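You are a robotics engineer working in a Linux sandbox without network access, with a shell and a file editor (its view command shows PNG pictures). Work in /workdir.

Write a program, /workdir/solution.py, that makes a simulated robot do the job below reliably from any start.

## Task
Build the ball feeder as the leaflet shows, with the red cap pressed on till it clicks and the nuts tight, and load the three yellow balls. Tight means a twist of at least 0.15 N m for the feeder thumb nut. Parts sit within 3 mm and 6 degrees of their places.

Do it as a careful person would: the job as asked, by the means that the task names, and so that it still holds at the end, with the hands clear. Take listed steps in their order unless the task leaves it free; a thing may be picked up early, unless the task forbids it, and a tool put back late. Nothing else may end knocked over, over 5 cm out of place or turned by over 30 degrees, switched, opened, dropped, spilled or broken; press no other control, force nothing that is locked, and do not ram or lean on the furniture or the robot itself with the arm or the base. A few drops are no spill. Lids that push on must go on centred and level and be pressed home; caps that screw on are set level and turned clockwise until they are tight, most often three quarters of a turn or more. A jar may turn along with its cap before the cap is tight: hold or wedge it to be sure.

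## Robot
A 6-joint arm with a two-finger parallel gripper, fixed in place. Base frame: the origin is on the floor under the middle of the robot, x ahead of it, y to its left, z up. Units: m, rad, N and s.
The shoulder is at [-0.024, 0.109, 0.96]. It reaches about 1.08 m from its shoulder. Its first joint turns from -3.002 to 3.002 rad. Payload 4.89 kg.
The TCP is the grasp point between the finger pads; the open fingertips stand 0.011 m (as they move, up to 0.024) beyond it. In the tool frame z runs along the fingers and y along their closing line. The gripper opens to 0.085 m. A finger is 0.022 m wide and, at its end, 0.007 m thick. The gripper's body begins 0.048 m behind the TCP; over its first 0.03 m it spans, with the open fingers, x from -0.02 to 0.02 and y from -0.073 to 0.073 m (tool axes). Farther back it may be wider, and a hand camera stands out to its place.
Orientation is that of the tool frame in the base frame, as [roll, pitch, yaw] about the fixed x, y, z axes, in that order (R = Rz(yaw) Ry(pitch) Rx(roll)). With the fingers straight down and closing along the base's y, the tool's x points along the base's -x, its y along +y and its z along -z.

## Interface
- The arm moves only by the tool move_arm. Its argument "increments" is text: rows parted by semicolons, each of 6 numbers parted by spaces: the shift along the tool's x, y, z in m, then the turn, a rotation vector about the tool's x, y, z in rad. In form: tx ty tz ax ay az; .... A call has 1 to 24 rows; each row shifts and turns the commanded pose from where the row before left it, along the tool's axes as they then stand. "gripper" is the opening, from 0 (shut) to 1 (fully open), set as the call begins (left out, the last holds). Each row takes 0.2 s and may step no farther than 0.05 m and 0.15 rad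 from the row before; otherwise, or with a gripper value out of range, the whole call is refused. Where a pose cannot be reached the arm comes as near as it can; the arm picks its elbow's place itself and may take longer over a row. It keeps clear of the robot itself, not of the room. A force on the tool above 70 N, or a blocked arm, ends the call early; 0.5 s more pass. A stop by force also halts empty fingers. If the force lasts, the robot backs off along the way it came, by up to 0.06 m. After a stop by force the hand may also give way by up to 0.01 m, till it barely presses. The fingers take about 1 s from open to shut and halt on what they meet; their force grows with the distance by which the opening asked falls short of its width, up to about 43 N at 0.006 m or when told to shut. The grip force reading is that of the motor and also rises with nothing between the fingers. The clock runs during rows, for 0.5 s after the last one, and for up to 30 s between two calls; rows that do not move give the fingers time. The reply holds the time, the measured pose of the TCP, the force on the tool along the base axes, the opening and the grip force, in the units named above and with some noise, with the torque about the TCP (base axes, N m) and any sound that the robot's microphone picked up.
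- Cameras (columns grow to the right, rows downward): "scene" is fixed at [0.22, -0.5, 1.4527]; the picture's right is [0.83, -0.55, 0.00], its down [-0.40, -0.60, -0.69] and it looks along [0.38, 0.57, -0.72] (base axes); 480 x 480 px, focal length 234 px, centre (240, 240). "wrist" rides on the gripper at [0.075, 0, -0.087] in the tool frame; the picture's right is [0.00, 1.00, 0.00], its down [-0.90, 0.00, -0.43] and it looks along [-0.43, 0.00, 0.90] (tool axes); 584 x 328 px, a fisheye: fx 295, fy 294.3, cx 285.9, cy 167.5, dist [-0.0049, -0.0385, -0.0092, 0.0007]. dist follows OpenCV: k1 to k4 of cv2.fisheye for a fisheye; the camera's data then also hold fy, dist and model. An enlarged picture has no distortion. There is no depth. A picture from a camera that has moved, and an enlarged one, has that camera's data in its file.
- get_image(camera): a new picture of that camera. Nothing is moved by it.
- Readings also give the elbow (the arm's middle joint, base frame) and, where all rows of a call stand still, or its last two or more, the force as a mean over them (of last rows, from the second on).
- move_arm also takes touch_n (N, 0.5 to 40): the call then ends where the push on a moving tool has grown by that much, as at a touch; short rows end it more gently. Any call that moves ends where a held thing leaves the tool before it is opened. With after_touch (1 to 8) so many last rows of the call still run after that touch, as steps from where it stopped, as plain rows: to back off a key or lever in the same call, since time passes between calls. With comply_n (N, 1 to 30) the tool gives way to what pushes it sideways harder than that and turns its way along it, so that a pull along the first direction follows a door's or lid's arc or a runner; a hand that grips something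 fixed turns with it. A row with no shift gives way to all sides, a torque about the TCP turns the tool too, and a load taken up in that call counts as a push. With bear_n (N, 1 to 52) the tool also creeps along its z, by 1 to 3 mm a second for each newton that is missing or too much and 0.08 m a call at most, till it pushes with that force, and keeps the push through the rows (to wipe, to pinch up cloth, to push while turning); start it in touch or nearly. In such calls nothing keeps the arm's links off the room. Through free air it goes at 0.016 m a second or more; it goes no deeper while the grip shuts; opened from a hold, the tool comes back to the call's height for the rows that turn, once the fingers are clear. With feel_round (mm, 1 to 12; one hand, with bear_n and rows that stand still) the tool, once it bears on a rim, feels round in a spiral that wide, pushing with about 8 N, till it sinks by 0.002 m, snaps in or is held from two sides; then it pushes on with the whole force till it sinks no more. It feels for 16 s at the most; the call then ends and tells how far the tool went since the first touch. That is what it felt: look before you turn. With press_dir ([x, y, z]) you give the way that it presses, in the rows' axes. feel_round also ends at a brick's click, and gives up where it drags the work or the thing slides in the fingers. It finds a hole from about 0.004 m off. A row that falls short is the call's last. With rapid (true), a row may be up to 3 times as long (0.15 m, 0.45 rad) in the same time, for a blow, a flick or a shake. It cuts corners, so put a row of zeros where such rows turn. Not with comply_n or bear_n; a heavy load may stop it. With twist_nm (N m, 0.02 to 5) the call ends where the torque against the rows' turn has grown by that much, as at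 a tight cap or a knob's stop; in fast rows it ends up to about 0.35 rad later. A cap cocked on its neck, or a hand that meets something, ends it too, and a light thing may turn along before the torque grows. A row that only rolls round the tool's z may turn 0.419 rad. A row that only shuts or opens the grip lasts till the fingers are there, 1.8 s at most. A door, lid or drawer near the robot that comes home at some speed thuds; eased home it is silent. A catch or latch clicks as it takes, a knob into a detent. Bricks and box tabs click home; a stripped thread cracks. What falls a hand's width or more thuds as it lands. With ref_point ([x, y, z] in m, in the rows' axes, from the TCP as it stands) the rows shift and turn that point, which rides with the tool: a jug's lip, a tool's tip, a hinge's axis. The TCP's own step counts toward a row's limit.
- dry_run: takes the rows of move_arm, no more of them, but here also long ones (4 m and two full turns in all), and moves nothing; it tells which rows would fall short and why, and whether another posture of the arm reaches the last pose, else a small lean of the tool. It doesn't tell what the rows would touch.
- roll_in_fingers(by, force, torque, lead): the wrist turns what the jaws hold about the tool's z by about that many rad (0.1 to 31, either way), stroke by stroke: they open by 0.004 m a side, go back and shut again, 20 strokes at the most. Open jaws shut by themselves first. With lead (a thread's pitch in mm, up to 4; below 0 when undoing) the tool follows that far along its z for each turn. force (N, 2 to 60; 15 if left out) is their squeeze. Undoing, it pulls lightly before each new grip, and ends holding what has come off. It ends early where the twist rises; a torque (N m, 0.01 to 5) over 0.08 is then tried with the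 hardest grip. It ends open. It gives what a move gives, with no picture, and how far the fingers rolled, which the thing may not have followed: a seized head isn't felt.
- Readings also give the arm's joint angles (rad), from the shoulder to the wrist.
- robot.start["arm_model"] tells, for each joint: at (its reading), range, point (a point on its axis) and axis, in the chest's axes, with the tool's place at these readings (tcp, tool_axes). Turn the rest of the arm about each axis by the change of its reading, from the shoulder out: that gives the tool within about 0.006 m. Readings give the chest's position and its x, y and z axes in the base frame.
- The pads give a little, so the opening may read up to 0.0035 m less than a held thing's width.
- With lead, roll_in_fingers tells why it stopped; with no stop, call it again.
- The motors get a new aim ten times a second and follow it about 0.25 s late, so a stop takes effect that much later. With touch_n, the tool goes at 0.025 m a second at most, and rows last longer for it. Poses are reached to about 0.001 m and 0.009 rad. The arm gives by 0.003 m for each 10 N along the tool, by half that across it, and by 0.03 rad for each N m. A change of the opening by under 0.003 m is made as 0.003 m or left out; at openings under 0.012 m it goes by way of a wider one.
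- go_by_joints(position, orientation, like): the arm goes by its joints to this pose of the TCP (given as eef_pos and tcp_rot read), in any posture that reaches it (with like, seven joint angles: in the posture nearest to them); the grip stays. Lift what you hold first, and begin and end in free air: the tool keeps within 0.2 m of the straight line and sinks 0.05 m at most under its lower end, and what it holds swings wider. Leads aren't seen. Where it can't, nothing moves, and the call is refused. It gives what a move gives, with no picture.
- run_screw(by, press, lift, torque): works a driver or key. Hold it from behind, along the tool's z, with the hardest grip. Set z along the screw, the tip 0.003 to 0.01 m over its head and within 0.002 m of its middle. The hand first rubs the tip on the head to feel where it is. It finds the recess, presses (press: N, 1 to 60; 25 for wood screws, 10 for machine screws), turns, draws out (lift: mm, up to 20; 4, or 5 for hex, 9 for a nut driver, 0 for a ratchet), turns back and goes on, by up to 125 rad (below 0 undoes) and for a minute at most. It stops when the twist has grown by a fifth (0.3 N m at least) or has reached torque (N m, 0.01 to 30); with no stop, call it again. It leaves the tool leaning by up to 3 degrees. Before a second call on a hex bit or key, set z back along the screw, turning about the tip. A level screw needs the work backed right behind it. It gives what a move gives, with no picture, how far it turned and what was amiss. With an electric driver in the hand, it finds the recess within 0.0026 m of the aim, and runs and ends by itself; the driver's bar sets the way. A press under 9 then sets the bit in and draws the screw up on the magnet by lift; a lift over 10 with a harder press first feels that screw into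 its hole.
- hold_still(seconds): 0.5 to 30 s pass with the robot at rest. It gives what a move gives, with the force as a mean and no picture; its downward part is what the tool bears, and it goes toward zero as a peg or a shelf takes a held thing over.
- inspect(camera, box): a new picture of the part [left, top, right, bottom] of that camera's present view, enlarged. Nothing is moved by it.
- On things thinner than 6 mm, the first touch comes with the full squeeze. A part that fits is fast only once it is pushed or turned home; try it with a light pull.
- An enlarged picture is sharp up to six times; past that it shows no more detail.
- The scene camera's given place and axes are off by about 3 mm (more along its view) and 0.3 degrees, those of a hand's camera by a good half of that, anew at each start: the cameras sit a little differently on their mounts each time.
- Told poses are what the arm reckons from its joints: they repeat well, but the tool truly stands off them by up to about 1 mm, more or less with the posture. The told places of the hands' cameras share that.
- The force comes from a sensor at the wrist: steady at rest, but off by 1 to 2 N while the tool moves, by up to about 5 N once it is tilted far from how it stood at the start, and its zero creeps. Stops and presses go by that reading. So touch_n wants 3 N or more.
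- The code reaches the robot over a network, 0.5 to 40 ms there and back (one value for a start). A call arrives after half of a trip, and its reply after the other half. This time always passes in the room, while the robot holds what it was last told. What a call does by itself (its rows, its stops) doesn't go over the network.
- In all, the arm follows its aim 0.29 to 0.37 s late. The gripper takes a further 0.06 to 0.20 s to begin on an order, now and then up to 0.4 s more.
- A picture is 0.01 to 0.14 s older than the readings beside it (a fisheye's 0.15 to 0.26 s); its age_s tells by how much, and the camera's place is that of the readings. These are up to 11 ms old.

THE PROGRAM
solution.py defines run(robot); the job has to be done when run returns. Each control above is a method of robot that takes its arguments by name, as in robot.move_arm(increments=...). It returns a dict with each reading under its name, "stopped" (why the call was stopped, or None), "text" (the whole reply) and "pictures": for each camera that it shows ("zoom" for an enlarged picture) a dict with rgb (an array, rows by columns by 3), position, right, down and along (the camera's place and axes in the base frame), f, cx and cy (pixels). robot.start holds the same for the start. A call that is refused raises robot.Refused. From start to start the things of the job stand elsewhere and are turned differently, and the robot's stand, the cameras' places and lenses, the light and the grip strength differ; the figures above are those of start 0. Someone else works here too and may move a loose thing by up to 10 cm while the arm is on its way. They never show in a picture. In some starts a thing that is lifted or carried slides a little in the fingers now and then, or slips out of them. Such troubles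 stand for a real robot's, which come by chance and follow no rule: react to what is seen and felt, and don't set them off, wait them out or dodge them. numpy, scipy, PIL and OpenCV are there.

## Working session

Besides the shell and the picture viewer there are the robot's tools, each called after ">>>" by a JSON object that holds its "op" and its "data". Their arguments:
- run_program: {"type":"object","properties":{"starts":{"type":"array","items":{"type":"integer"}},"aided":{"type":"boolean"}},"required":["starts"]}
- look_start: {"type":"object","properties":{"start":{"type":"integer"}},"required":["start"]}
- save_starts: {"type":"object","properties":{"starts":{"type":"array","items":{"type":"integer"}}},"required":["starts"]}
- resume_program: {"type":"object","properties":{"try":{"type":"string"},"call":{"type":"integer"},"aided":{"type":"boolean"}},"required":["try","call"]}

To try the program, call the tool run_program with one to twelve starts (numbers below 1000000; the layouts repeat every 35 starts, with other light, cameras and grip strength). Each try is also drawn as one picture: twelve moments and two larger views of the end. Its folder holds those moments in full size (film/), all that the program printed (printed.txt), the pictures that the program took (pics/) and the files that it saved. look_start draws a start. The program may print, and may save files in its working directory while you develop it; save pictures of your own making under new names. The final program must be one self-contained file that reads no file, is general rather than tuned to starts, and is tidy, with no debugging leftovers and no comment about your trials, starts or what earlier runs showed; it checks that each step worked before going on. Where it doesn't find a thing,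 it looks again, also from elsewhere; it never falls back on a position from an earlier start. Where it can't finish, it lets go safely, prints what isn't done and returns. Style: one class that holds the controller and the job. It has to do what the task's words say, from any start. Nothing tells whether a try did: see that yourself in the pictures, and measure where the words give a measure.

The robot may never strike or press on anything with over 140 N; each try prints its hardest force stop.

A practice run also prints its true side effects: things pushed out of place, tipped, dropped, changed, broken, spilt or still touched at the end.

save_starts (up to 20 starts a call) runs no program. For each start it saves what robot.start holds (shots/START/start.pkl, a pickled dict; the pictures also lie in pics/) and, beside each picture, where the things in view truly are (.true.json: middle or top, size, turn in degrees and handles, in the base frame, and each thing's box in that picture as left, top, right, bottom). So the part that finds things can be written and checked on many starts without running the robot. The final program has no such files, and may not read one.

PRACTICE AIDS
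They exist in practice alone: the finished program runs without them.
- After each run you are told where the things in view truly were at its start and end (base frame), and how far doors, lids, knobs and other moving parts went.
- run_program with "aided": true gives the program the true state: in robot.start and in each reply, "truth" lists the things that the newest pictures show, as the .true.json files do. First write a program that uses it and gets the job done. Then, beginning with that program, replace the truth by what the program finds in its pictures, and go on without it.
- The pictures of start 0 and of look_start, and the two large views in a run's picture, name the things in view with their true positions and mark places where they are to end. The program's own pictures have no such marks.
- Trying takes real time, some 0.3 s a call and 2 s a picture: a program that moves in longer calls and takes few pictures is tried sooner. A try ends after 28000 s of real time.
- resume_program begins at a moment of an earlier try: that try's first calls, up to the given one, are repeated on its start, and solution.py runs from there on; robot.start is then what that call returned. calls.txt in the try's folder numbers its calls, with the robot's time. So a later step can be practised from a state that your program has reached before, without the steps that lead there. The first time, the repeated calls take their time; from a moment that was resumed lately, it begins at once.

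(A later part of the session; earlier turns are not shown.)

```bash
cd /workdir && cat src/a_head.py && cat src/b_arm.py
```

```text
"""Builds the ball feeder as its leaflet shows and loads it with the three yellow balls.

Every part has a solid model. Parts are spotted by colour and outline in the hand camera's
pictures and located by fitting the model's edges. Poses are 4 x 4 matrices in the base frame.
"""
import collections
import contextlib
import itertools
import math
from types import SimpleNamespace as Record

import cv2
import numpy as np
from scipy import ndimage
from scipy.spatial.distance import cdist
from scipy.spatial.transform import Rotation

MM = 0.001
UP = np.array([0.0, 0.0, 1.0])
DOWN = np.diag([-1.0, 1.0, -1.0, 1.0])      # the tool's orientation with the fingers straight down
BENCH_HEIGHT = 0.74     # nominal; measured on the feeder's base
BOARD = 0.008           # thickness of the boards that hold the parts
EASY_REACH = 0.803      # from the shoulder to the wrist, with the elbow well bent
FULL_REACH = 0.8155     # with the elbow all but straight


def shift(x=0.0, y=0.0, z=0.0):
    pose = np.eye(4)
    pose[:3, 3] = x, y, z
    return pose


def turn(x=0.0, y=0.0, z=0.0):
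    """The pose that turns by this rotation vector."""
    pose = np.eye(4)
    pose[:3, :3] = cv2.Rodrigues(np.array([x, y, z], float))[0]
    return pose


def turn_of(pose):
    return Rotation.from_matrix(pose[:3, :3]).as_rotvec()


def placed(pose, point):
    """The same orientation at another point."""
    pose = pose.copy()
    pose[:3, 3] = point
    return pose


def apply(pose, points):
    return points @ pose[:3, :3].T + pose[:3, 3]


def unit(vectors):
    return vectors / np.maximum(np.linalg.norm(vectors, axis=-1, keepdims=True), 1e-12)


def ramp(values, low, high):
    return np.clip((values - low) / (high - low), 0, 1)


def tilt_of(pose):
    return math.acos(min(1.0, max(-1.0, pose[2, 2])))


inverse = np.linalg.inv
norm = np.linalg.norm


def prism(outline, *levels, role='solid', sideways=False):
    """A convex piece in mm: the hull of circles (x, y, r), widened at each level (z, by).

    Its role is 'solid', 'hole', 'paint' or, if it is brass, 'inlay'.
    A sideways piece has its outline in y, z and runs along x.
    """
    return Record(outline=np.array(outline, float) * MM, levels=np.array(levels, float) * MM,
                  role=role, axes=[2, 0, 1] if sideways else [0, 1, 2])


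def lathe(*levels, at=(0, 0), role='solid'):
    return prism([(*at, 0)], *levels, role=role)


def bore(radius, low, high, at=(0, 0)):
    return lathe((low, radius), (high, radius), at=at, role='hole')


def box(x, y):
    return [(x, y, 0), (-x, y, 0), (-x, -y, 0), (x, -y, 0)]


RODS = [(37.0, 64.09), (-74.0, 0.0), (37.0, -64.09)]
DECK = [prism([(0, 0, 68)] + [(*rod, 10) for rod in RODS], (0, 0), (5, 0))]
DECK_HOLES = [bore(3.4, 0, 5, rod) for rod in RODS]
MOTOR_BODY = [(s * a, t * b, 0) for s in (1, -1) for t in (1, -1) for a, b in ((17.5, 13.9), (13.9, 17.5))]
CHUTE_WALL = [(31, 0, 0), (31, 32, 0), (-13, 25.5, 0), (-31, 15, 0), (-31, 0, 0)]
CHUTE_FLOOR = [(31, 0, 0), (31, 16, 0), (-31, 3, 0), (-31, 0, 0)]
LABEL = [(x, y, 0) for x in (-87.9, -31.95) for y in (-70.5, -61.4)]

# name: colour, number of turns about z that look alike (0: round), whether both ends are alike, pieces
SHAPES = {
    'base': ('grey', 1, False, [
        prism(box(94.05, 87.43), (0, 0.7), (12, 0)), prism(LABEL, (12, 0), role='paint'),
        prism(box(21.2, 21.2), (12, 0), (17, 0)), prism(box(18.2, 18.2), (12, 0), (17, 0), role='hole'),
        *[lathe((12, 3), (20.5, 3), (22, 1.9), at=(x, -36)) for x in (-32, 32)],
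        *[lathe((12, 2.95), (136.5, 2.95), (138, 2), at=rod) for rod in RODS]]),
    'chute': ('blue', 1, False, [
        prism(CHUTE_FLOOR, (-21.7, 0), (21.7, 0), sideways=True),
        *[prism(CHUTE_WALL, (x, 0), (x + 3.05, 0), sideways=True) for x in (-24.75, 21.7)],
        *[lathe((0, 7.5), (6, 7.5), at=(x, 17)) for x in (-32, 32)],
        *[bore(3.4, 0, 6, (x, 17)) for x in (-32, 32)]]),
    'motor': ('neutral', 4, False, [
        prism(MOTOR_BODY, (0, 0), (8, 0), (32, 0), (40, 0)), lathe((40, 16), (56, 16), (57, 15)),
        prism(box(2.8, 2.8), (57, 1.2), (98, 1.2), (100, 0)), lathe((100, 2.6), (106.5, 2.4))]),
    'long spacer': ('black', 0, True, [lathe((0, 7.5), (62, 7.5)), bore(3.4, 0, 62)]),
    'lower deck': ('grey', 1, False, [
        *DECK, *DECK_HOLES, bore(22.5, 0, 5, (0, -40)), lathe((5, 12), (19, 12)), bore(6.3, 0, 19)]),
    'pocket disc': ('orange', 4, False, [
        lathe((0, 65), (8, 65)), *[bore(22, 0, 8, at) for at in ((40, 0), (0, 40), (-40, 0), (0, -40))],
        lathe((8, 12), (18, 12)), prism(box(4.15, 4.15), (0, 0), (18, 0), role='hole')]),
    'cap': ('red', 0, False, [lathe((0, 8.5), (8, 8.5), (11.5, 8.5), (13, 7)), bore(2.8, 0, 7)]),
    'short spacer': ('blue', 0, True, [lathe((0, 7.5), (42, 7.5)), bore(3.4, 0, 42)]),
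    'top deck': ('grey', 1, False, [
        *DECK, *DECK_HOLES, bore(10.4, 0, 5), lathe((5, 28), (17, 28), at=(40, 0)),
        lathe((5, 24.7), (17, 26), at=(40, 0), role='hole'), bore(21.4, 0, 5, (40, 0))]),
    'nut': ('black and brass', 0, False, [
        lathe((0, 8), (4, 8)), lathe((4, 11.5), (15.3, 11.5), (16, 10.9)), bore(3.4, 0, 16),
        lathe((16, 4.9), role='inlay'), lathe((0, 4.9), role='inlay')]),
    'tube': ('clear', 0, True, [lathe((0, 24.2), (80, 24.2)), bore(21.2, 0, 80)]),
    'collar': ('orange', 0, False, [
        lathe((0, 27.5), (10, 27.5), (26, 29.5)), bore(24.6, 0, 8),
        lathe((8, 21.4), (10, 21.4), (26, 27.9), role='hole')]),
    'ball': ('yellow', 0, True, [
        lathe(*[(20 - 20 * math.cos(a), 20 * math.sin(a)) for a in np.linspace(0, math.pi, 13)])]),
    'ball ring': ('black and brass', 0, True, [lathe((0, 11), (3, 11)), bore(7.5, 0, 3)]),
}

VIVID = ('blue', 'red', 'orange', 'yellow')
JAW_PLAY = 0.010        # by how much the open fingers clear a part
BALL_SQUEEZE = 0.0025   # the balls are hollow and crack in a full grip
NUT_RUN = 0.006         # how far above its seat a nut meets the thread
NUT_TORQUE = 0.25
LEANS = [0] + [s * a for a in (8, 16, 24, 35, 45, 55, 90, 125, 135, 145) for s in (1, -1)] + [180]
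ANY = range(0, 360, 15)
ACROSS = np.arange(-6.75, 7, 0.5)[:, None] * MM * UP    # a line across the face of a small part
# name: where the fingertips go (mm, part frame), the heights between which the pads can bear, the width there,
# and the headings of the jaws (degrees; 0 closes along y)
GRIPS = {
    'chute': ((0, 20, 14), (0, 30), 49.5, (90, 270)),
    'motor': ((0, 0, 62), (57, 98), 8, (0, 90, 180, 270)),
    'long spacer': ((0, 0, 51), (0, 62), 15, ANY),
    'lower deck': ((0, 0, 7), (5, 19), 24, ANY),
    'pocket disc': ((0, 0, 9.8), (10, 18), 24, ANY),
    'cap': ((0, 0, 2), (2, 11.5), 17, ANY),
    'short spacer': ((0, 0, 25), (0, 42), 15, ANY),
    'top deck': ((40, 0, 7), (7, 17), 56, (60, 75, 90, 105, 120, 240, 255, 270, 285, 300)),
    'nut': ((0, 0, 4), (4, 15.3), 23.5, ANY),
    'tube': ((0, 0, 52), (0, 80), 48.4, ANY),
    'collar': ((0, 0, 10), (18, 26), 59, ANY),
    'ball': ((0, 0, 15), (17, 22), 40, ANY),
}


def step(name, x, y, z, lead_in, on='base', drop=0, steepest=1.0):
    """A part's seat (mm, in the frame of the base), how far above it the part first engages, the part
    that centres it, how far above the seat the fingers have to let go, and how far the hand may lean."""
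    return Record(name=name, seat=shift(x * MM, y * MM, z * MM), lead_in=lead_in * MM, on=on, drop=drop * MM,
                  steepest=steepest)


STEPS = [
    step('chute', 0, -53, 12, 10),
    step('motor', 0, 0, 12, 5),
    *[step('long spacer', *rod, 12, 126, drop=7) for rod in RODS],
    step('lower deck', 0, 0, 74, 64),
    step('pocket disc', 0, 0, 93, 26, on='motor'),
    step('cap', 0, 0, 111.5, 7, on='motor'),
    *[step('short spacer', *rod, 79, 59) for rod in RODS],
    step('top deck', 0, 0, 121, 17),
    *[step('nut', *rod, 126, 12, steepest=0.02) for rod in RODS],
    step('tube', 40, 0, 126, 12),
    step('collar', 40, 0, 196.3, 10, on='tube'),
    *[step('ball', 40, 0, z, 225 - z, on='tube', drop=212 - z) for z in (79, 119, 159)],
]



class FeederJob:
    """The arm's controller, the hand camera's vision and the steps of the leaflet."""

    def __init__(self, robot):
        self.robot = robot
        self.parts = {name: self.model(name, *shape) for name, shape in SHAPES.items()}
        self.held = None                    # the part in the fingers, with its pose in the tool frame
        self.sounds = ''                    # all that the microphone has picked up
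        self.note(robot.start)
        self.order = self.tool              # the commanded pose, which the rows start from
        self.lens = robot.start['pictures']['wrist']
        self.eye = inverse(self.tool) @ self.camera_pose(self.lens)
        self.mount = np.eye(4)              # the camera's true place, relative to its told one
        axis, shoulder = np.array(robot.start['arm_model']['point'][:2]) + robot.start['chest position']
        self.shoulder = np.r_[axis[:2], shoulder[2]]
        self.bench = BENCH_HEIGHT
        self.wood = None
        self.built = []                     # the base and all that is seated on it
        self.loose = []                     # parts seen lying about
        self.clutter = np.zeros((0, 3))     # whatever else stands on the bench: x, y, height
        self.boards = []                    # strips along the boards' edges: a corner and two sides
        self.bumps = np.zeros((0, 3))       # points where the fingers met something unseen
        self.visited = []                   # the places that parts were taken from
        self.strays = set()                 # the names of parts that may lie on the feeder itself
        self.base_lost = False
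        self.delivered = False              # whether the present step's part may be on its seat
        self.doubts = []                    # places where a part was spotted but not confirmed

    # ------------------------------------------------------------------ moving the arm

    def note(self, reply):
        """Takes over the readings of a reply; tells whether its call ran to the end."""
        self.reply = reply
        self.tool = shift(*reply['eef_pos'])
        self.tool[:3, :3] = Rotation.from_euler('xyz', reply['tcp_rot']).as_matrix()
        self.opening = reply['opening']
        self.sounds += str(reply.get('heard', ''))
        return not reply.get('stopped')

    def send(self, rows, **options):
        """Runs the rows; raises if the held part is lost, else tells whether they all ran."""
        for first in range(0, len(rows), 24):
            text = '; '.join(' '.join(f'{value:.6f}' for value in row) for row in rows[first:first + 24])
            finished = self.note(self.robot.move_arm(increments=text, **options))
            gone = 'left the tool' in (self.reply['stopped'] or '')
            if self.held and (not finished or self.opening < self.held.width - 0.0065):
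                self.note(self.robot.hold_still(seconds=1.0))
            if self.held and (self.opening < 0.003 or gone and self.held.part.name == 'ball'):
                self.lose()
            if 'leant on' in self.reply['text']:
                self.bumps = np.vstack([self.bumps, self.wrist(self.tool)[2][2] - 0.06 * UP])
                raise RuntimeError('the arm met something')
            if not finished:
                return False
        return True

    def lose(self):
        """Notes that the held part has fallen, and about where to look for it."""
        lost, self.held = self.held_thing(), None
        self.strays.add(lost.part.name)
        self.loose.append(Record(part=lost.part, score=2.4, view=None,
                                 pose=placed(lost.pose, np.r_[lost.pose[:2, 3], self.bench])))
        raise RuntimeError(f'the {lost.part.name} slipped out of the fingers')

    def wrist(self, pose):
        """For this pose of the tool: the first and last joint's angles and the wrist's three knuckles."""
        centre = pose[:3, 3] - 0.242 * pose[:3, 2]
        x, y, _ = centre - self.shoulder
        first = math.atan2(y, x) - math.asin(min(1.0, 0.1333 / math.hypot(x, y)))
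        side = np.array([-math.sin(first), math.cos(first), 0.0])
        axis = unit(np.cross(pose[:3, 2], side))
        last = math.atan2(-axis @ pose[:3, 1], axis @ pose[:3, 0]) - math.pi
        return first, math.remainder(last, math.tau), [centre, centre - 0.1 * axis, centre - 0.1 * axis - 0.1333 * side]

    def reachable(self, pose, reach=FULL_REACH):
        _, last, knuckles = self.wrist(pose)
        return abs(last) < 2.85 and 0.2 < norm(knuckles[2] - self.shoulder) < reach and pose[2, 2] < -0.5

    def in_reach(self, pose):
        """The pose, leant outward as far as the arm needs to reach it."""
        lean = turn(*0.004 * np.cross(unit((pose[:3, 3] - self.shoulder) * [1, 1, 0]), UP))
        while norm(self.wrist(pose)[2][2] - self.shoulder) > FULL_REACH and pose[2, 2] < -0.4:
            pose = placed(lean @ pose, pose[:3, 3])
        return pose

    def coordinates(self, pose):
        """A pose as position, lean from the vertical and heading, the heading within the wrist's range."""
        across = np.cross(-UP, pose[:3, 2])
        lean = unit(across) * math.acos(min(1.0, -pose[2, 2]))
        first = self.wrist(pose)[0]
        heading = first + math.remainder(turn_of(turn(*-lean) @ pose @ DOWN)[2] - first, math.tau)
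        return np.r_[pose[:3, 3], lean[:2], heading]

    @staticmethod
    def pose_at(coordinates):
        return shift(*coordinates[:3]) @ turn(*coordinates[3:5]) @ turn(z=coordinates[5]) @ DOWN

    def between(self, start, end, stride):
        """Evenly spaced poses after the start, up to the end."""
        start, end = self.coordinates(start), self.coordinates(end)
        change = end - start
        count = max(1, math.ceil(norm(change[:3]) / stride), math.ceil((norm(change[3:5]) + abs(change[5])) / 0.14))
        return [self.pose_at(c) for c in np.linspace(start, end, count + 1)[1:]]

    def move(self, *poses, stride=0.04, settle=0, **options):
        """Goes straight from pose to pose; tells whether it got there."""
        path = [self.order]
        for pose in poses:
            path += self.between(path[-1], self.in_reach(pose), stride)
        changes = [inverse(before) @ after for before, after in zip(path, path[1:])]
        finished = False
        try:
            finished = self.send([np.r_[c[:3, 3], turn_of(c)] for c in changes] + [np.zeros(6)] * settle, **options)
        finally:
            self.order = path[-1] if finished else self.nearest_on(path)
        return finished

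    def nearest_on(self, path):
        """Where along the path the tool has come to stand."""
        marks = np.array([self.coordinates(pose) for pose in path])
        marks = np.vstack([np.linspace(a, b, 200) for a, b in zip(marks, marks[1:])])
        nearest = marks[norm((marks - self.coordinates(self.tool)) * [1, 1, 1, 0.1, 0.1, 0.1], axis=1).argmin()]
        pose = self.pose_at(nearest)
        return pose if norm((pose - self.tool)[:3, 3]) < 0.003 else self.tool

    def align(self, goal, point, tolerance=0.45 * MM):
        """Trims the command until this point of the tool stands over where it does at the goal.

        The arm follows in steps of about a millimetre, so the best of a few tries is kept.
        """
        tries = []
        for _ in range(4):
            miss = apply(goal, point) - apply(self.tool, point)
            twist = turn_of(goal @ inverse(self.tool))
            twist *= norm(twist) > 0.0085
            miss *= [1, 1, abs(miss[2]) > MM]
            tries.append((norm(miss) + 0.1 * norm(twist), self.order))
            if tries[-1][0] < tolerance or len(tries) == 4:
                break
            self.move(placed(turn(*0.7 * twist) @ self.order, self.order[:3, 3] + miss * (0.9 if norm(miss) > MM else 0.5)))
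        error, order = min(tries, key=lambda one: one[0])
        if error < tries[-1][0] - 0.1 * MM:
            self.move(order)
        self.order = goal

    def set_jaws(self, width):
        self.send([np.zeros(6)] * 2, gripper=min(1.0, width / 0.085))

    @staticmethod
    def raised(pose, by):
        return shift(z=by) @ pose

    def travel(self, goal, jaws=None, wary=0.0):
        """Goes to the goal over everything in between, and by feel for the wary last stretch down.

        A part is carried no higher than need be.
        """
        width, points = max(self.opening, jaws or 0), self.obstacles()
        floor = self.headroom() if norm((goal - self.tool)[:2, 3]) > 0.06 else self.bench + 0.03
        path, heights = [self.order] + self.between(self.order, goal, 0.03), []
        for pose in path:
            if self.held:
                pose = self.raised(pose, min(self.order[2, 3], goal[2, 3]) - pose[2, 3])
            pose = self.raised(pose, max(0.0, floor - self.lowest(pose, width)))
            while self.gap(pose, width, points, self.held) < (0.022 if self.held else 0.01) and pose[2, 3] < self.bench + 0.4:
                pose = self.raised(pose, 0.015)
            heights.append(pose[2, 3])
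        heights = ndimage.maximum_filter1d(heights, 3)
        heights[[0, -1]] = np.maximum(heights[[0, -1]], [self.order[2, 3], goal[2, 3]])
        heights = np.minimum(np.maximum.accumulate(heights), np.maximum.accumulate(heights[::-1])[::-1])
        path = [self.raised(pose, height - pose[2, 3]) for pose, height in zip(path, heights)]
        options = {} if jaws is None else {'gripper': min(1.0, jaws / 0.085)}
        wary = min(wary, heights[-1] - goal[2, 3])
        arrived = heights[0] < self.order[2, 3] + MM or self.move(path[0], stride=0.025)
        arrived = arrived and self.move(*path[1:], self.raised(goal, wary), settle=0 if wary else 2, **options)
        if arrived and wary and not self.move(goal, stride=0.005, settle=2, touch_n=5):
            self.note_bump()
            arrived = False
        if not arrived:
            raise RuntimeError('the arm was stopped on its way')

    def headroom(self):
        """The height for an empty hand to travel at, or one that takes a load over any part whose place isn't known."""
        unknown = (collections.Counter(step.name for step in STEPS[len(self.built):])
                   - collections.Counter(t.part.name for t in self.loose if t.score > 2.75))
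        return self.bench + (0.03 + max([0.03] + [self.parts[name].height for name in unknown]) if self.held else 0.16)

    def rise(self):
        """Goes straight up to the height for travelling."""
        self.move(self.raised(self.order, max(0.0, self.headroom() - self.lowest(self.order, self.opening))),
                  stride=0.015, settle=2)

    def note_bump(self):
        """Notes that one of the fingertips has met something unseen."""
        y, z = self.opening / 2 + 0.004, self.fingertip(self.opening)
        self.bumps = np.vstack([self.bumps, apply(self.tool, np.array([(0, y, z), (0, -y, z)]))])

    # ------------------------------------------------------------------ room for the hand

    @staticmethod
    def fingertip(width):
        """How far the fingertips stand beyond the TCP at this opening."""
        return math.sqrt(0.0575 ** 2 - (width / 2 - 0.0055) ** 2) - 0.033

    def hand(self, width, play=0.0):
        """The half of the hand with y above zero, as boxes of low and high corner in the tool frame.

        With play, the fingers take up all the room from this width to that much more.
        """
        y, out, z = width / 2 / MM, (width + play) / 2 / MM, self.fingertip(width) / MM
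        return MM * np.array([
            [(-11, y, z - 18), (11, out + 8, z)], [(-11, y, z - 37), (11, out + 14, z - 18)],
            [(-15, y, -48), (15, out + 26, z - 37)], [(-20, 0, -98), (20, max(64, out + 31), -48)],
            [(-38, 0, -200), (38, 38, -98)], [(-53, 0, -130), (0, 30, -81)],
            [(68, 0, -115), (102, 14, -74)], [(0, 0, -135), (102, 20, -98)]])

    def lowest(self, pose, width):
        """The height of the lowest point of the hand and of what it holds."""
        boxes = self.hand(width)
        rise = pose[2, :3] * [1, -np.sign(pose[2, 1]), 1]
        height = pose[2, 3] + np.minimum(boxes[:, 0] * rise, boxes[:, 1] * rise).sum(1).min()
        if self.held:
            height = min(height, apply(pose @ self.held.pose, self.held.part.cloud)[:, 2].min())
        return height

    def gap(self, pose, width, points, load=None, play=0.0):
        """The least distance of the points from the hand, the wrist, the forearm and a load in the fingers."""
        knuckles = self.wrist(pose)[2]
        gap = min(knuckle[2] for knuckle in knuckles) - 0.06 - self.bench - BOARD
        reach = knuckles[2] - self.shoulder
        bend = math.sqrt(max(0.0, 0.408 ** 2 - reach @ reach / 4)) * unit(np.cross(reach, np.cross(UP, reach)))
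        arm = np.vstack([knuckles[:2], np.linspace(knuckles[2], self.shoulder + reach / 2 + bend, 7)])
        high = points[points[:, 2] > arm[:, 2].min() - 0.1]
        if len(high):
            gap = min(gap, (cdist(high, arm).min(0) - np.r_[0.06, 0.065, [0.075] * 7]).min())
        local = apply(inverse(pose), points)
        local = local[(abs(local[:, :2]) < 0.15).all(1)]
        near = local[local[:, 2] < 0.05]
        near[:, 1] = abs(near[:, 1])
        for low, high in self.hand(width, play):
            gap = min(gap, norm(np.maximum(0, np.maximum(low - near, near - high)), axis=1).min(initial=1))
        if load:
            inner = apply(inverse(load.pose), local)
            gap = min(gap, np.maximum(norm(inner[:, :2], axis=1) - load.part.radius,
                                      abs(inner[:, 2] - load.part.height / 2) - load.part.height / 2).min(initial=1))
        return gap

    def obstacles(self, without=None, near=None):
        """Points on all that is known to stand on the bench, or on what the arm could meet with its hand near there."""
        points = [apply(t.pose, t.part.cloud) for t in self.built + self.loose if t is not without]
        for level in (0.004, 0.013, 0.022, *np.arange(0.04, 0.25, 0.02)):
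            feet = self.clutter[self.clutter[:, 2] >= level]
            points.append(np.c_[feet[:, :2], np.full(len(feet), self.bench + level)])
        points = np.vstack(points + [self.bumps])
        if near is None:
            return points
        return points[(norm(points - near, axis=1) < 0.45) | (points[:, 2] > self.bench + 0.04)]
```

```bash
cd /workdir && cat src/d_world.py
```

```text
    # ------------------------------------------------------------------ looking around

    def held_thing(self):
        return self.held and Record(part=self.held.part, pose=self.tool @ self.held.pose)

    def picture(self, points, margin=1.15):
        """An enlarged picture of the hand camera that frames these points."""
        lens = self.lens
        local = apply(inverse(self.tool @ self.eye), points)
        angle = np.arctan2(norm(local[:, :2], axis=1), local[:, 2])
        bent = angle * (1 + sum(k * angle ** (2 * n + 2) for n, k in enumerate(lens['dist'])))
        pixels = unit(local[:, :2]) * bent[:, None] * lens['f'] + [lens['cx'], lens['cy']]
        size = np.array(lens['rgb'].shape[1::-1], float)
        low, high = np.clip([pixels.min(0), pixels.max(0)], 0, size)
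        half = float(np.clip((high - low).max() / 2 * margin, 55, size[1] / 2))
        centre = np.clip((low + high) / 2, half, size - half)
        reply = self.robot.inspect(camera='wrist', box=[round(float(v), 1) for v in (*centre - half, *centre + half)])
        zoom = reply['pictures']['zoom']
        return self.view_of(zoom, min(1.0, norm(local.mean(0)) / zoom['f'] / (0.2 * MM)))

    def picture_of(self, *things):
        return self.picture(np.vstack([apply(t.pose, t.part.cloud) for t in things]), 1.25)

    def aim(self, point, distance, slant=0.0, swing=0.0, subject=None, inward=0.22):
        """Takes the open hand to where its camera sees the point from this distance; tells whether it could.

        The line of sight runs inward toward the fingers and is slanted to the side by the slant; the hand
        is turned from its heading by the swing. Places are preferred from which nothing hides the subject.
        """
        points = self.obstacles()
        others = [t for t in self.built + self.loose if subject and t is not subject and norm(self.middle(t) - point) < 0.2]
        heading = self.coordinates(self.tool)[5] + swing
        sight = np.array([-math.sin(inward), 0.0, math.cos(inward)])
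        outward = np.cross(unit((point - self.shoulder) * [1, 1, 0]), UP)
        options = [(abs(yaw) * 0.3 + lean * 2 + more * 12, yaw, lean, more, side)
                   for yaw in np.arange(-6, 7) * 0.5 for lean in (0, 0.12, 0.25, 0.4, 0.6)
                   for more in (0, 0.05, 0.1, 0.18) for side in ((1, -1) if slant else (0,))]
        best = Record(cost=math.inf)
        for cost, yaw, lean, more, side in sorted(options):
            attitude = turn(*outward * lean) @ turn(z=heading + yaw) @ turn(x=side * slant) @ DOWN
            pose = placed(attitude, point - attitude[:3, :3] @ (sight * (distance + more) + self.eye[:3, 3]))
            if cost < best.cost and self.reachable(pose, EASY_REACH) and self.gap(pose, 0.085, points) > 0.025:
                for other in others:
                    cost += 5 * self.hides(other.part, other.pose, apply(subject.pose, subject.part.cloud[::3]),
                                           (pose @ self.eye)[:3, 3]).mean()
                best = min(best, Record(cost=cost, pose=pose), key=lambda option: option.cost)
        if best.cost < math.inf:
            self.travel(best.pose, 0.085)
        return best.cost < math.inf

    def survey(self, point, distance, **how):
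        """A view of the bench around the point, as wide as it gets clear of the fingers."""
        self.aim(point, distance, **how)
        band = [(-math.sin(a), 0.0, math.cos(a)) for a in (-0.11, 0.52)]
        return self.picture(apply(self.tool, self.eye[:3, 3] + np.array(band)), 1.0)

    def scan(self, point, distance=0.4):
        """Looks at the bench around the point and brings the map of it up to date."""
        view = self.survey(np.r_[point[:2], self.bench + 0.02], distance)
        wanted = {step.name for step in STEPS[len(self.built) - 1:]} | {'ball ring'}
        found = self.spot(view, sorted(wanted))
        self.loose = [t for t in self.loose if self.visible(view, apply(t.pose, t.part.cloud), self.built).mean() < 0.9]
        for thing in self.loose:
            thing.view = None
        for thing in found:
            twins = [t for t in self.loose if t.part is thing.part
                     and norm(self.middle(t) - self.middle(thing)) < max(0.014, t.part.radius)]
            if not twins or thing.shown > 0.8:
                self.loose = [t for t in self.loose if not any(t is twin for twin in twins)] + [thing]
        self.map_clutter(view)
        self.map_boards(view)
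        return view

    def map_clutter(self, view):
        """Notes what the view shows besides wood and known parts.

        Paper behind the base is the leaflet, which stands tall, unless it is a light part's face; the rest is low.
        """
        scale = self.coarse_scale(view)
        foreign, paper, light = (self.coarse(layer, scale) for layer in (view.foreign, view.colours['paper'], view.light))
        sure = self.built + [t for t in self.loose if t.score > 2.75]
        known = cv2.dilate(self.cover(view, sure, scale, light.shape), np.ones((7, 7), np.uint8)) > 0
        rest = ndimage.binary_opening((foreign > 0.5) & ~known, np.ones((4, 4)))
        blobs, count = ndimage.label(rest)
        tall = np.r_[False, ndimage.sum(paper, blobs, range(1, count + 1)) > 500][blobs]
        feet = np.c_[self.clutter[:, :2], np.full(len(self.clutter), self.bench)]
        kept = [self.clutter[~self.in_frame(view, feet, 8)]]
        for mask, height, every in ((tall, 0.24, 5), (rest & ~tall, 0.03, 3)):
            for contour in cv2.findContours(mask.astype(np.uint8), cv2.RETR_EXTERNAL, cv2.CHAIN_APPROX_NONE)[0]:
                kept.append(self.on_plane(view, contour[::every, 0] / scale, self.bench) * [1, 1, 0] + height * UP)
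        ring = np.hypot(*np.mgrid[-5:6, -5:6]).round() == 5
        glint = cv2.blur(light, (2, 2)) - ndimage.percentile_filter(light, 85, footprint=ring)
        pegs = np.argwhere((glint > 0.17) & (glint == ndimage.maximum_filter(glint, 7)) & ~known & ~rest)[:, ::-1]
        for top in self.on_plane(view, pegs / scale, self.bench + 0.022):
            kept.append(top * [1, 1, 0] + MM * np.array([(3, 0, 23), (-3, 0, 23), (0, 3, 23), (0, -3, 23)]))
        self.clutter = np.vstack(kept)
        plates = np.vstack([apply(t.pose, t.part.cloud)[:, :2] for t in sure if t.part.size > 0.11])
        low = (self.clutter[:, 0] < self.middle(self.built[0])[0] + 0.05) | (cdist(self.clutter[:, :2], plates).min(1) < 0.012)
        self.clutter[low, 2] = np.minimum(self.clutter[low, 2], 0.03)

    def map_boards(self, view):
        """Notes a strip of board behind each straight edge between light wood and dark."""
        scale = self.coarse_scale(view)
        light = self.coarse(view.light, scale)
        wood = ndimage.binary_erosion(self.coarse(view.foreign, scale) < 0.5)
        edges = cv2.Canny(np.uint8(np.clip(170 + 100 * light, 0, 255)), 25, 45) * wood
        lines = cv2.HoughLinesP(edges, 1, math.pi / 360, 20, minLineLength=25, maxLineGap=30)
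        self.boards = []
        for ends in [] if lines is None else lines.reshape(-1, 2, 2):
            along = np.linspace(*ends, int(norm(ends[1] - ends[0])))
            across = unit(ends[1] - ends[0])[::-1] * [1, -1]
            sides = along + np.array([-9, -3, 3, 9])[:, None, None] * across
            tones = self.sample(light, sides)
            rise = np.where(self.sample(np.float32(wood), sides).min(0) > 0.5, tones[2:] - tones[:2], np.nan)
            rise = np.where(rise[0] * rise[1] > 0, np.minimum(*abs(rise)) * np.sign(rise[0]), 0 * rise[0])
            sign = np.sign(np.nansum(rise))
            good = np.flatnonzero(ndimage.binary_opening(sign * rise > 0.17, np.ones(3)))
            if len(good) > max(15, 0.5 * np.isfinite(rise).sum()):
                pixels = np.array([along[good[0]], along[good[-1]], along[good[0]] - sign * 9 * across])
                first, last, inner = self.on_plane(view, (pixels + 0.5) / scale - 0.5, self.bench + BOARD)[:, :2]
                inward = unit(last - first)[::-1] * [1, -1]
                self.boards.append((first, np.array([last - first, 0.05 * inward * np.sign(inward @ (inner - first))])))

    def ground(self, points):
        """The height of the bench, the base plate or, where it was scanned last, a board under each point."""
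        heights = np.full(len(points), self.bench)
        for corner, sides in self.boards:
            local = (points[:, :2] - corner) @ unit(sides).T
            heights[((local > -1.5 * MM) & (local < norm(sides, axis=1) + 1.5 * MM)).all(1)] = self.bench + BOARD
        heights[(abs(apply(inverse(self.built[0].pose), points)[:, :2]) < (0.097, 0.09)).all(1)] = self.bench + 0.012
        return heights

    def find_base(self):
        """Finds the base, with all that is built on it, and where the camera sits on its mount."""
        built = self.built or [Record(part=self.parts['base'], pose=np.eye(4))]
        stations = [self.middle(built[0])] * bool(self.built)
        stations += [np.r_[self.shoulder[:2] + r * np.array([math.cos(a), math.sin(a)]), self.bench]
                     for r in (0.62, 0.8, 0.45) for a in (0.25, -0.15, 0.65, -0.55, 1.05)]
        for _ in range(len(stations)):
            view = self.survey(stations.pop(0), 0.6)
            scale = self.coarse_scale(view)
            paint = self.coarse(view.colours['grey'], scale)
            best = Record(score=1.1, group=None)
            for guess in self.guesses(view, built[0].part, paint, scale):
                group = [Record(part=t.part, pose=guess.pose @ inverse(built[0].pose) @ t.pose) for t in built]
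                score = guess.merit + self.fit(group, [view], [0.01, 0.01, 0.01, 0.005, 0.005, 0.1], (12, 9, 6, 4, 2.5, 2))
                best = max(best, Record(score=score, group=group), key=lambda option: option.score)
            if best.group:
                self.built = best.group
                if self.measure_base():
                    return
        raise RuntimeError('the base is nowhere to be seen')

    def measure_base(self):
        """Fits the base and the camera's mount to views from several sides; tells whether they fit."""
        views = []
        for slant, swing in ((0, 0), (0.5, 0), (0, 2.1), (0.5, 0), (0, 2.1)):
            self.aim(self.middle(self.built[0]) + 0.03 * UP, 0.36, slant, swing)
            views.append(self.picture(apply(self.built[0].pose, self.built[0].part.cloud), 1.05))
            share = self.fit(self.built, views, [0.01, 0.01, 0.01, 0.005, 0.005, 0.05], (20, 12, 7, 4, 2.5, 2),
                             calibrate=len(views) > 1)
            if share < 0.4:
                return False
        self.bench = self.built[0].pose[2, 3]
        return True

    def search(self, name):
        """Scans the bench, from the base outward, until a part of this name turns up."""
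        self.strays.add(name)
        for distance in (0.55, 0.42):
            for x, y in ((0, -0.28), (0, 0.28), (0, 0), (0.17, -0.28), (-0.17, -0.28), (0.17, 0.28), (-0.17, 0.28),
                         (-0.17, 0), (0.17, 0), (0, -0.55), (0, 0.55), (0.17, -0.55), (0.17, 0.55)):
                self.scan(self.middle(self.built[0]) + [x, y, 0], distance)
                if any(t.part.name == name and not self.doubted(t) for t in self.loose):
                    return
            self.doubts = []
        if not any(t.part.name == name for t in self.loose):
            raise RuntimeError(f'no {name} is to be seen')

    def doubted(self, thing):
        return sum(name == thing.part.name and norm(place - self.middle(thing)) < 0.015 for name, place in self.doubts)

    def find(self, name, near=None):
        """Looks at the likeliest loose part of this name afresh, from two sides, and returns it."""
        def likeliest():
            options = [t for t in self.loose if t.part.name == name]
            if near is not None:
                return min(options, key=lambda t: norm(self.middle(t) - near), default=None)
            return max(options, default=None,
                       key=lambda t: t.score - self.doubted(t) + 0.3 * (tilt_of(t.pose) < 0.3))

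        for _ in range(6):
            thing = likeliest()
            if thing is None or self.doubted(thing) > 1:
                self.search(name)
                thing = likeliest()
            place = self.middle(thing)
            first = self.scan(place)
            thing = min((t for t in self.loose if t.part.name == name and t.view is first),
                        key=lambda t: norm(self.middle(t) - place) + 0.2 * self.doubted(t), default=None)
            if thing is None or not self.aim(self.middle(thing), 0.27, 0.5, self.endwise(thing), thing):
                self.doubts.append((name, place))
                continue
            second = self.picture(self.middle(thing) + thing.part.size / 2 * np.vstack([np.eye(3), -np.eye(3)]), 1.4)
            if self.triangulate(thing, (first, second)):
                thing.score = max(thing.score, 3.0)
                mask = self.cover(first, [thing], self.coarse_scale(first), thing.mask.shape)
                self.loose = [t for t in self.loose if t is thing or t.view is not first or mask[t.mask > 0].mean() < 0.5]
                self.map_clutter(first)
                return thing
            self.doubts.append((name, self.middle(thing)))
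        raise RuntimeError(f'no {name} could be made out')

    def endwise(self, thing):
        """The swing of the hand after which a slanted view shows an end of a lying part whose ends differ."""
        x, y, z = thing.pose[:3, 2]
        if abs(z) > 0.7 or thing.part.reversible:
            return 0.0
        return math.remainder(math.atan2(-x, y) - self.coordinates(self.tool)[5], math.pi)

    def outlined(self, thing, views):
        """The few poses of a spotted part, at any slant, at which its silhouette best matches both views."""
        part, middle, play = thing.part, self.middle(thing), 12
        if part.folds:
            attitudes = [turn(*tilt * np.array([math.cos(a), math.sin(a)])) @ rival for rival in thing.rivals
                         for tilt in (0, 0.3) for a in np.arange(0, 6 if tilt else 1) * math.tau / 6]
        else:
            tilts = np.radians(range(0, 1 if 'ball' in part.name else 91 if part.reversible else 181, 15))
            attitudes = [turn(z=a) @ turn(y=tilt) for tilt in tilts
                         for a in np.linspace(0, math.tau, 1 + round(27 * math.sin(tilt)), endpoint=False)]
        scales = [self.coarse_scale(view) for view in views]
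        colour = 'black' if part.inlays else part.colour
        paints = [self.coarse(view.colours[colour], scale) for view, scale in zip(views, scales)]
        options = []
        for attitude in attitudes:
            trial = Record(part=part, pose=placed(attitude, middle) @ shift(*-part.centre), merit=0.0)
            planes, eyes = [], [self.camera(view)[:3, 3] for view in views]
            for view, scale, paint, eye in zip(views, scales, paints, eyes):
                kernel, corner = self.stencil(view, trial, scale, part.inlays)
                window = cv2.warpAffine(paint, np.c_[np.eye(2), play - corner], np.add(kernel.shape[::-1], 2 * play))
                _, merit, _, at = cv2.minMaxLoc(cv2.matchTemplate(window, kernel, cv2.TM_CCORR))
                ray = unit(self.on_plane(view, self.project(view, middle) + (np.array(at) - play) / scale, middle[2]) - eye)
                planes.append(np.eye(3) - np.outer(ray, ray))
                trial.merit += merit
            point = np.linalg.solve(sum(planes), sum(plane @ eye for plane, eye in zip(planes, eyes)))
            trial.merit -= 60 * norm(planes[0] @ (point - eyes[0]))
            trial.pose = shift(*point - middle) @ trial.pose
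            options.append(trial)
        chosen = []
        for trial in sorted(options, key=lambda option: -option.merit):
            changes = [inverse(pose) @ trial.pose for pose in chosen]
            if len(chosen) < 10 and all((norm(turn_of(c)) if part.folds else tilt_of(c)) > 0.28 for c in changes):
                chosen.append(trial.pose)
        return chosen

    def triangulate(self, thing, views):
        """Settles a spotted part's stance and pose from two views; tells whether it is what it seemed."""
        part = thing.part
        sights = [unit(self.middle(thing) - self.camera(view)[:3, 3]) for view in views]
        poses = self.outlined(thing, views)
        depths = np.arange(-0.03, 0.016, 0.001)
        for rival in thing.rivals:
            clouds = apply(rival, part.cloud) + depths[:, None, None] * sights[0]
            match = self.sample(views[1].colours[part.colour], self.project(views[1], clouds)).mean(1)
            poses.append(shift(*np.average(depths, weights=np.maximum(match - match.max() + 0.03, 0)) * sights[0]) @ rival)
        best = self.best_fit(part, poses, views)
        if not part.reversible and not part.folds:
            best = self.best_fit(part, [best.pose, self.upended(part, best.pose)], views, best)
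        thing.pose, thing.likeness = best.pose, best.score
        for level in (0.0, BOARD):
            if abs(best.foot - level) < 0.003 and abs(math.sin(2 * tilt_of(best.pose))) < 0.01:
                thing.pose = shift(*sum(sights) * (level - best.foot) / sum(sights)[2]) @ best.pose
        blend = np.mean([self.blends_in(view, thing) for view in views])
        return best.score - 3 * max(0.0, blend - 0.12) > (1.9 if best.foot < 0.011 else part.proof + 0.6)

    def best_fit(self, part, poses, views, *rivals):
        """Fits the part to the views from each pose, as it is and at rest, and returns the one most like them."""
        options = []
        for pose in poses:
            free = Record(part=part, pose=pose, score=0.0)
            self.fit([free], views, [0.004] * 3 + [0.25] * 3, (14, 9, 6, 4, 2.5, 2), behind=self.built)
            options.append(free)
            for rest in (0, math.pi / 2, math.pi):
                if abs(tilt_of(free.pose) - rest) < 0.16:
                    options.append(Record(part=part, pose=self.levelled(free, rest), score=0.2 if part.size < 0.03 else 0.05))
                    spin = 0.2 if rest == math.pi / 2 and part.folds else 1e-4
                    self.fit(options[-1:], views, [0.004] * 3 + [spin, spin, 0.2], (4, 2.5, 2), behind=self.built)
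        for option in options:
            option.foot = apply(option.pose, part.skin)[:, 2].min() - part.pitch / 2 - self.bench
            option.score += (np.mean([self.likeness(view, option, self.built) for view in views])
                             + 0.04 * (tilt_of(option.pose) < 0.4) - 100 * max(0.0, -option.foot - 0.002))
        return max(*options, *rivals, key=lambda option: option.score)

    @staticmethod
    def upended(part, pose):
        return pose @ shift(z=part.height) @ turn(y=math.pi)

    def levelled(self, thing, tilt):
        """The thing's pose, turned about its middle to exactly this tilt."""
        hinge = unit(np.cross(UP, thing.pose[:3, 2]))
        attitude = turn(*hinge * (tilt - tilt_of(thing.pose))) @ thing.pose
        return placed(attitude, self.middle(thing)) @ shift(*-thing.part.centre)
```

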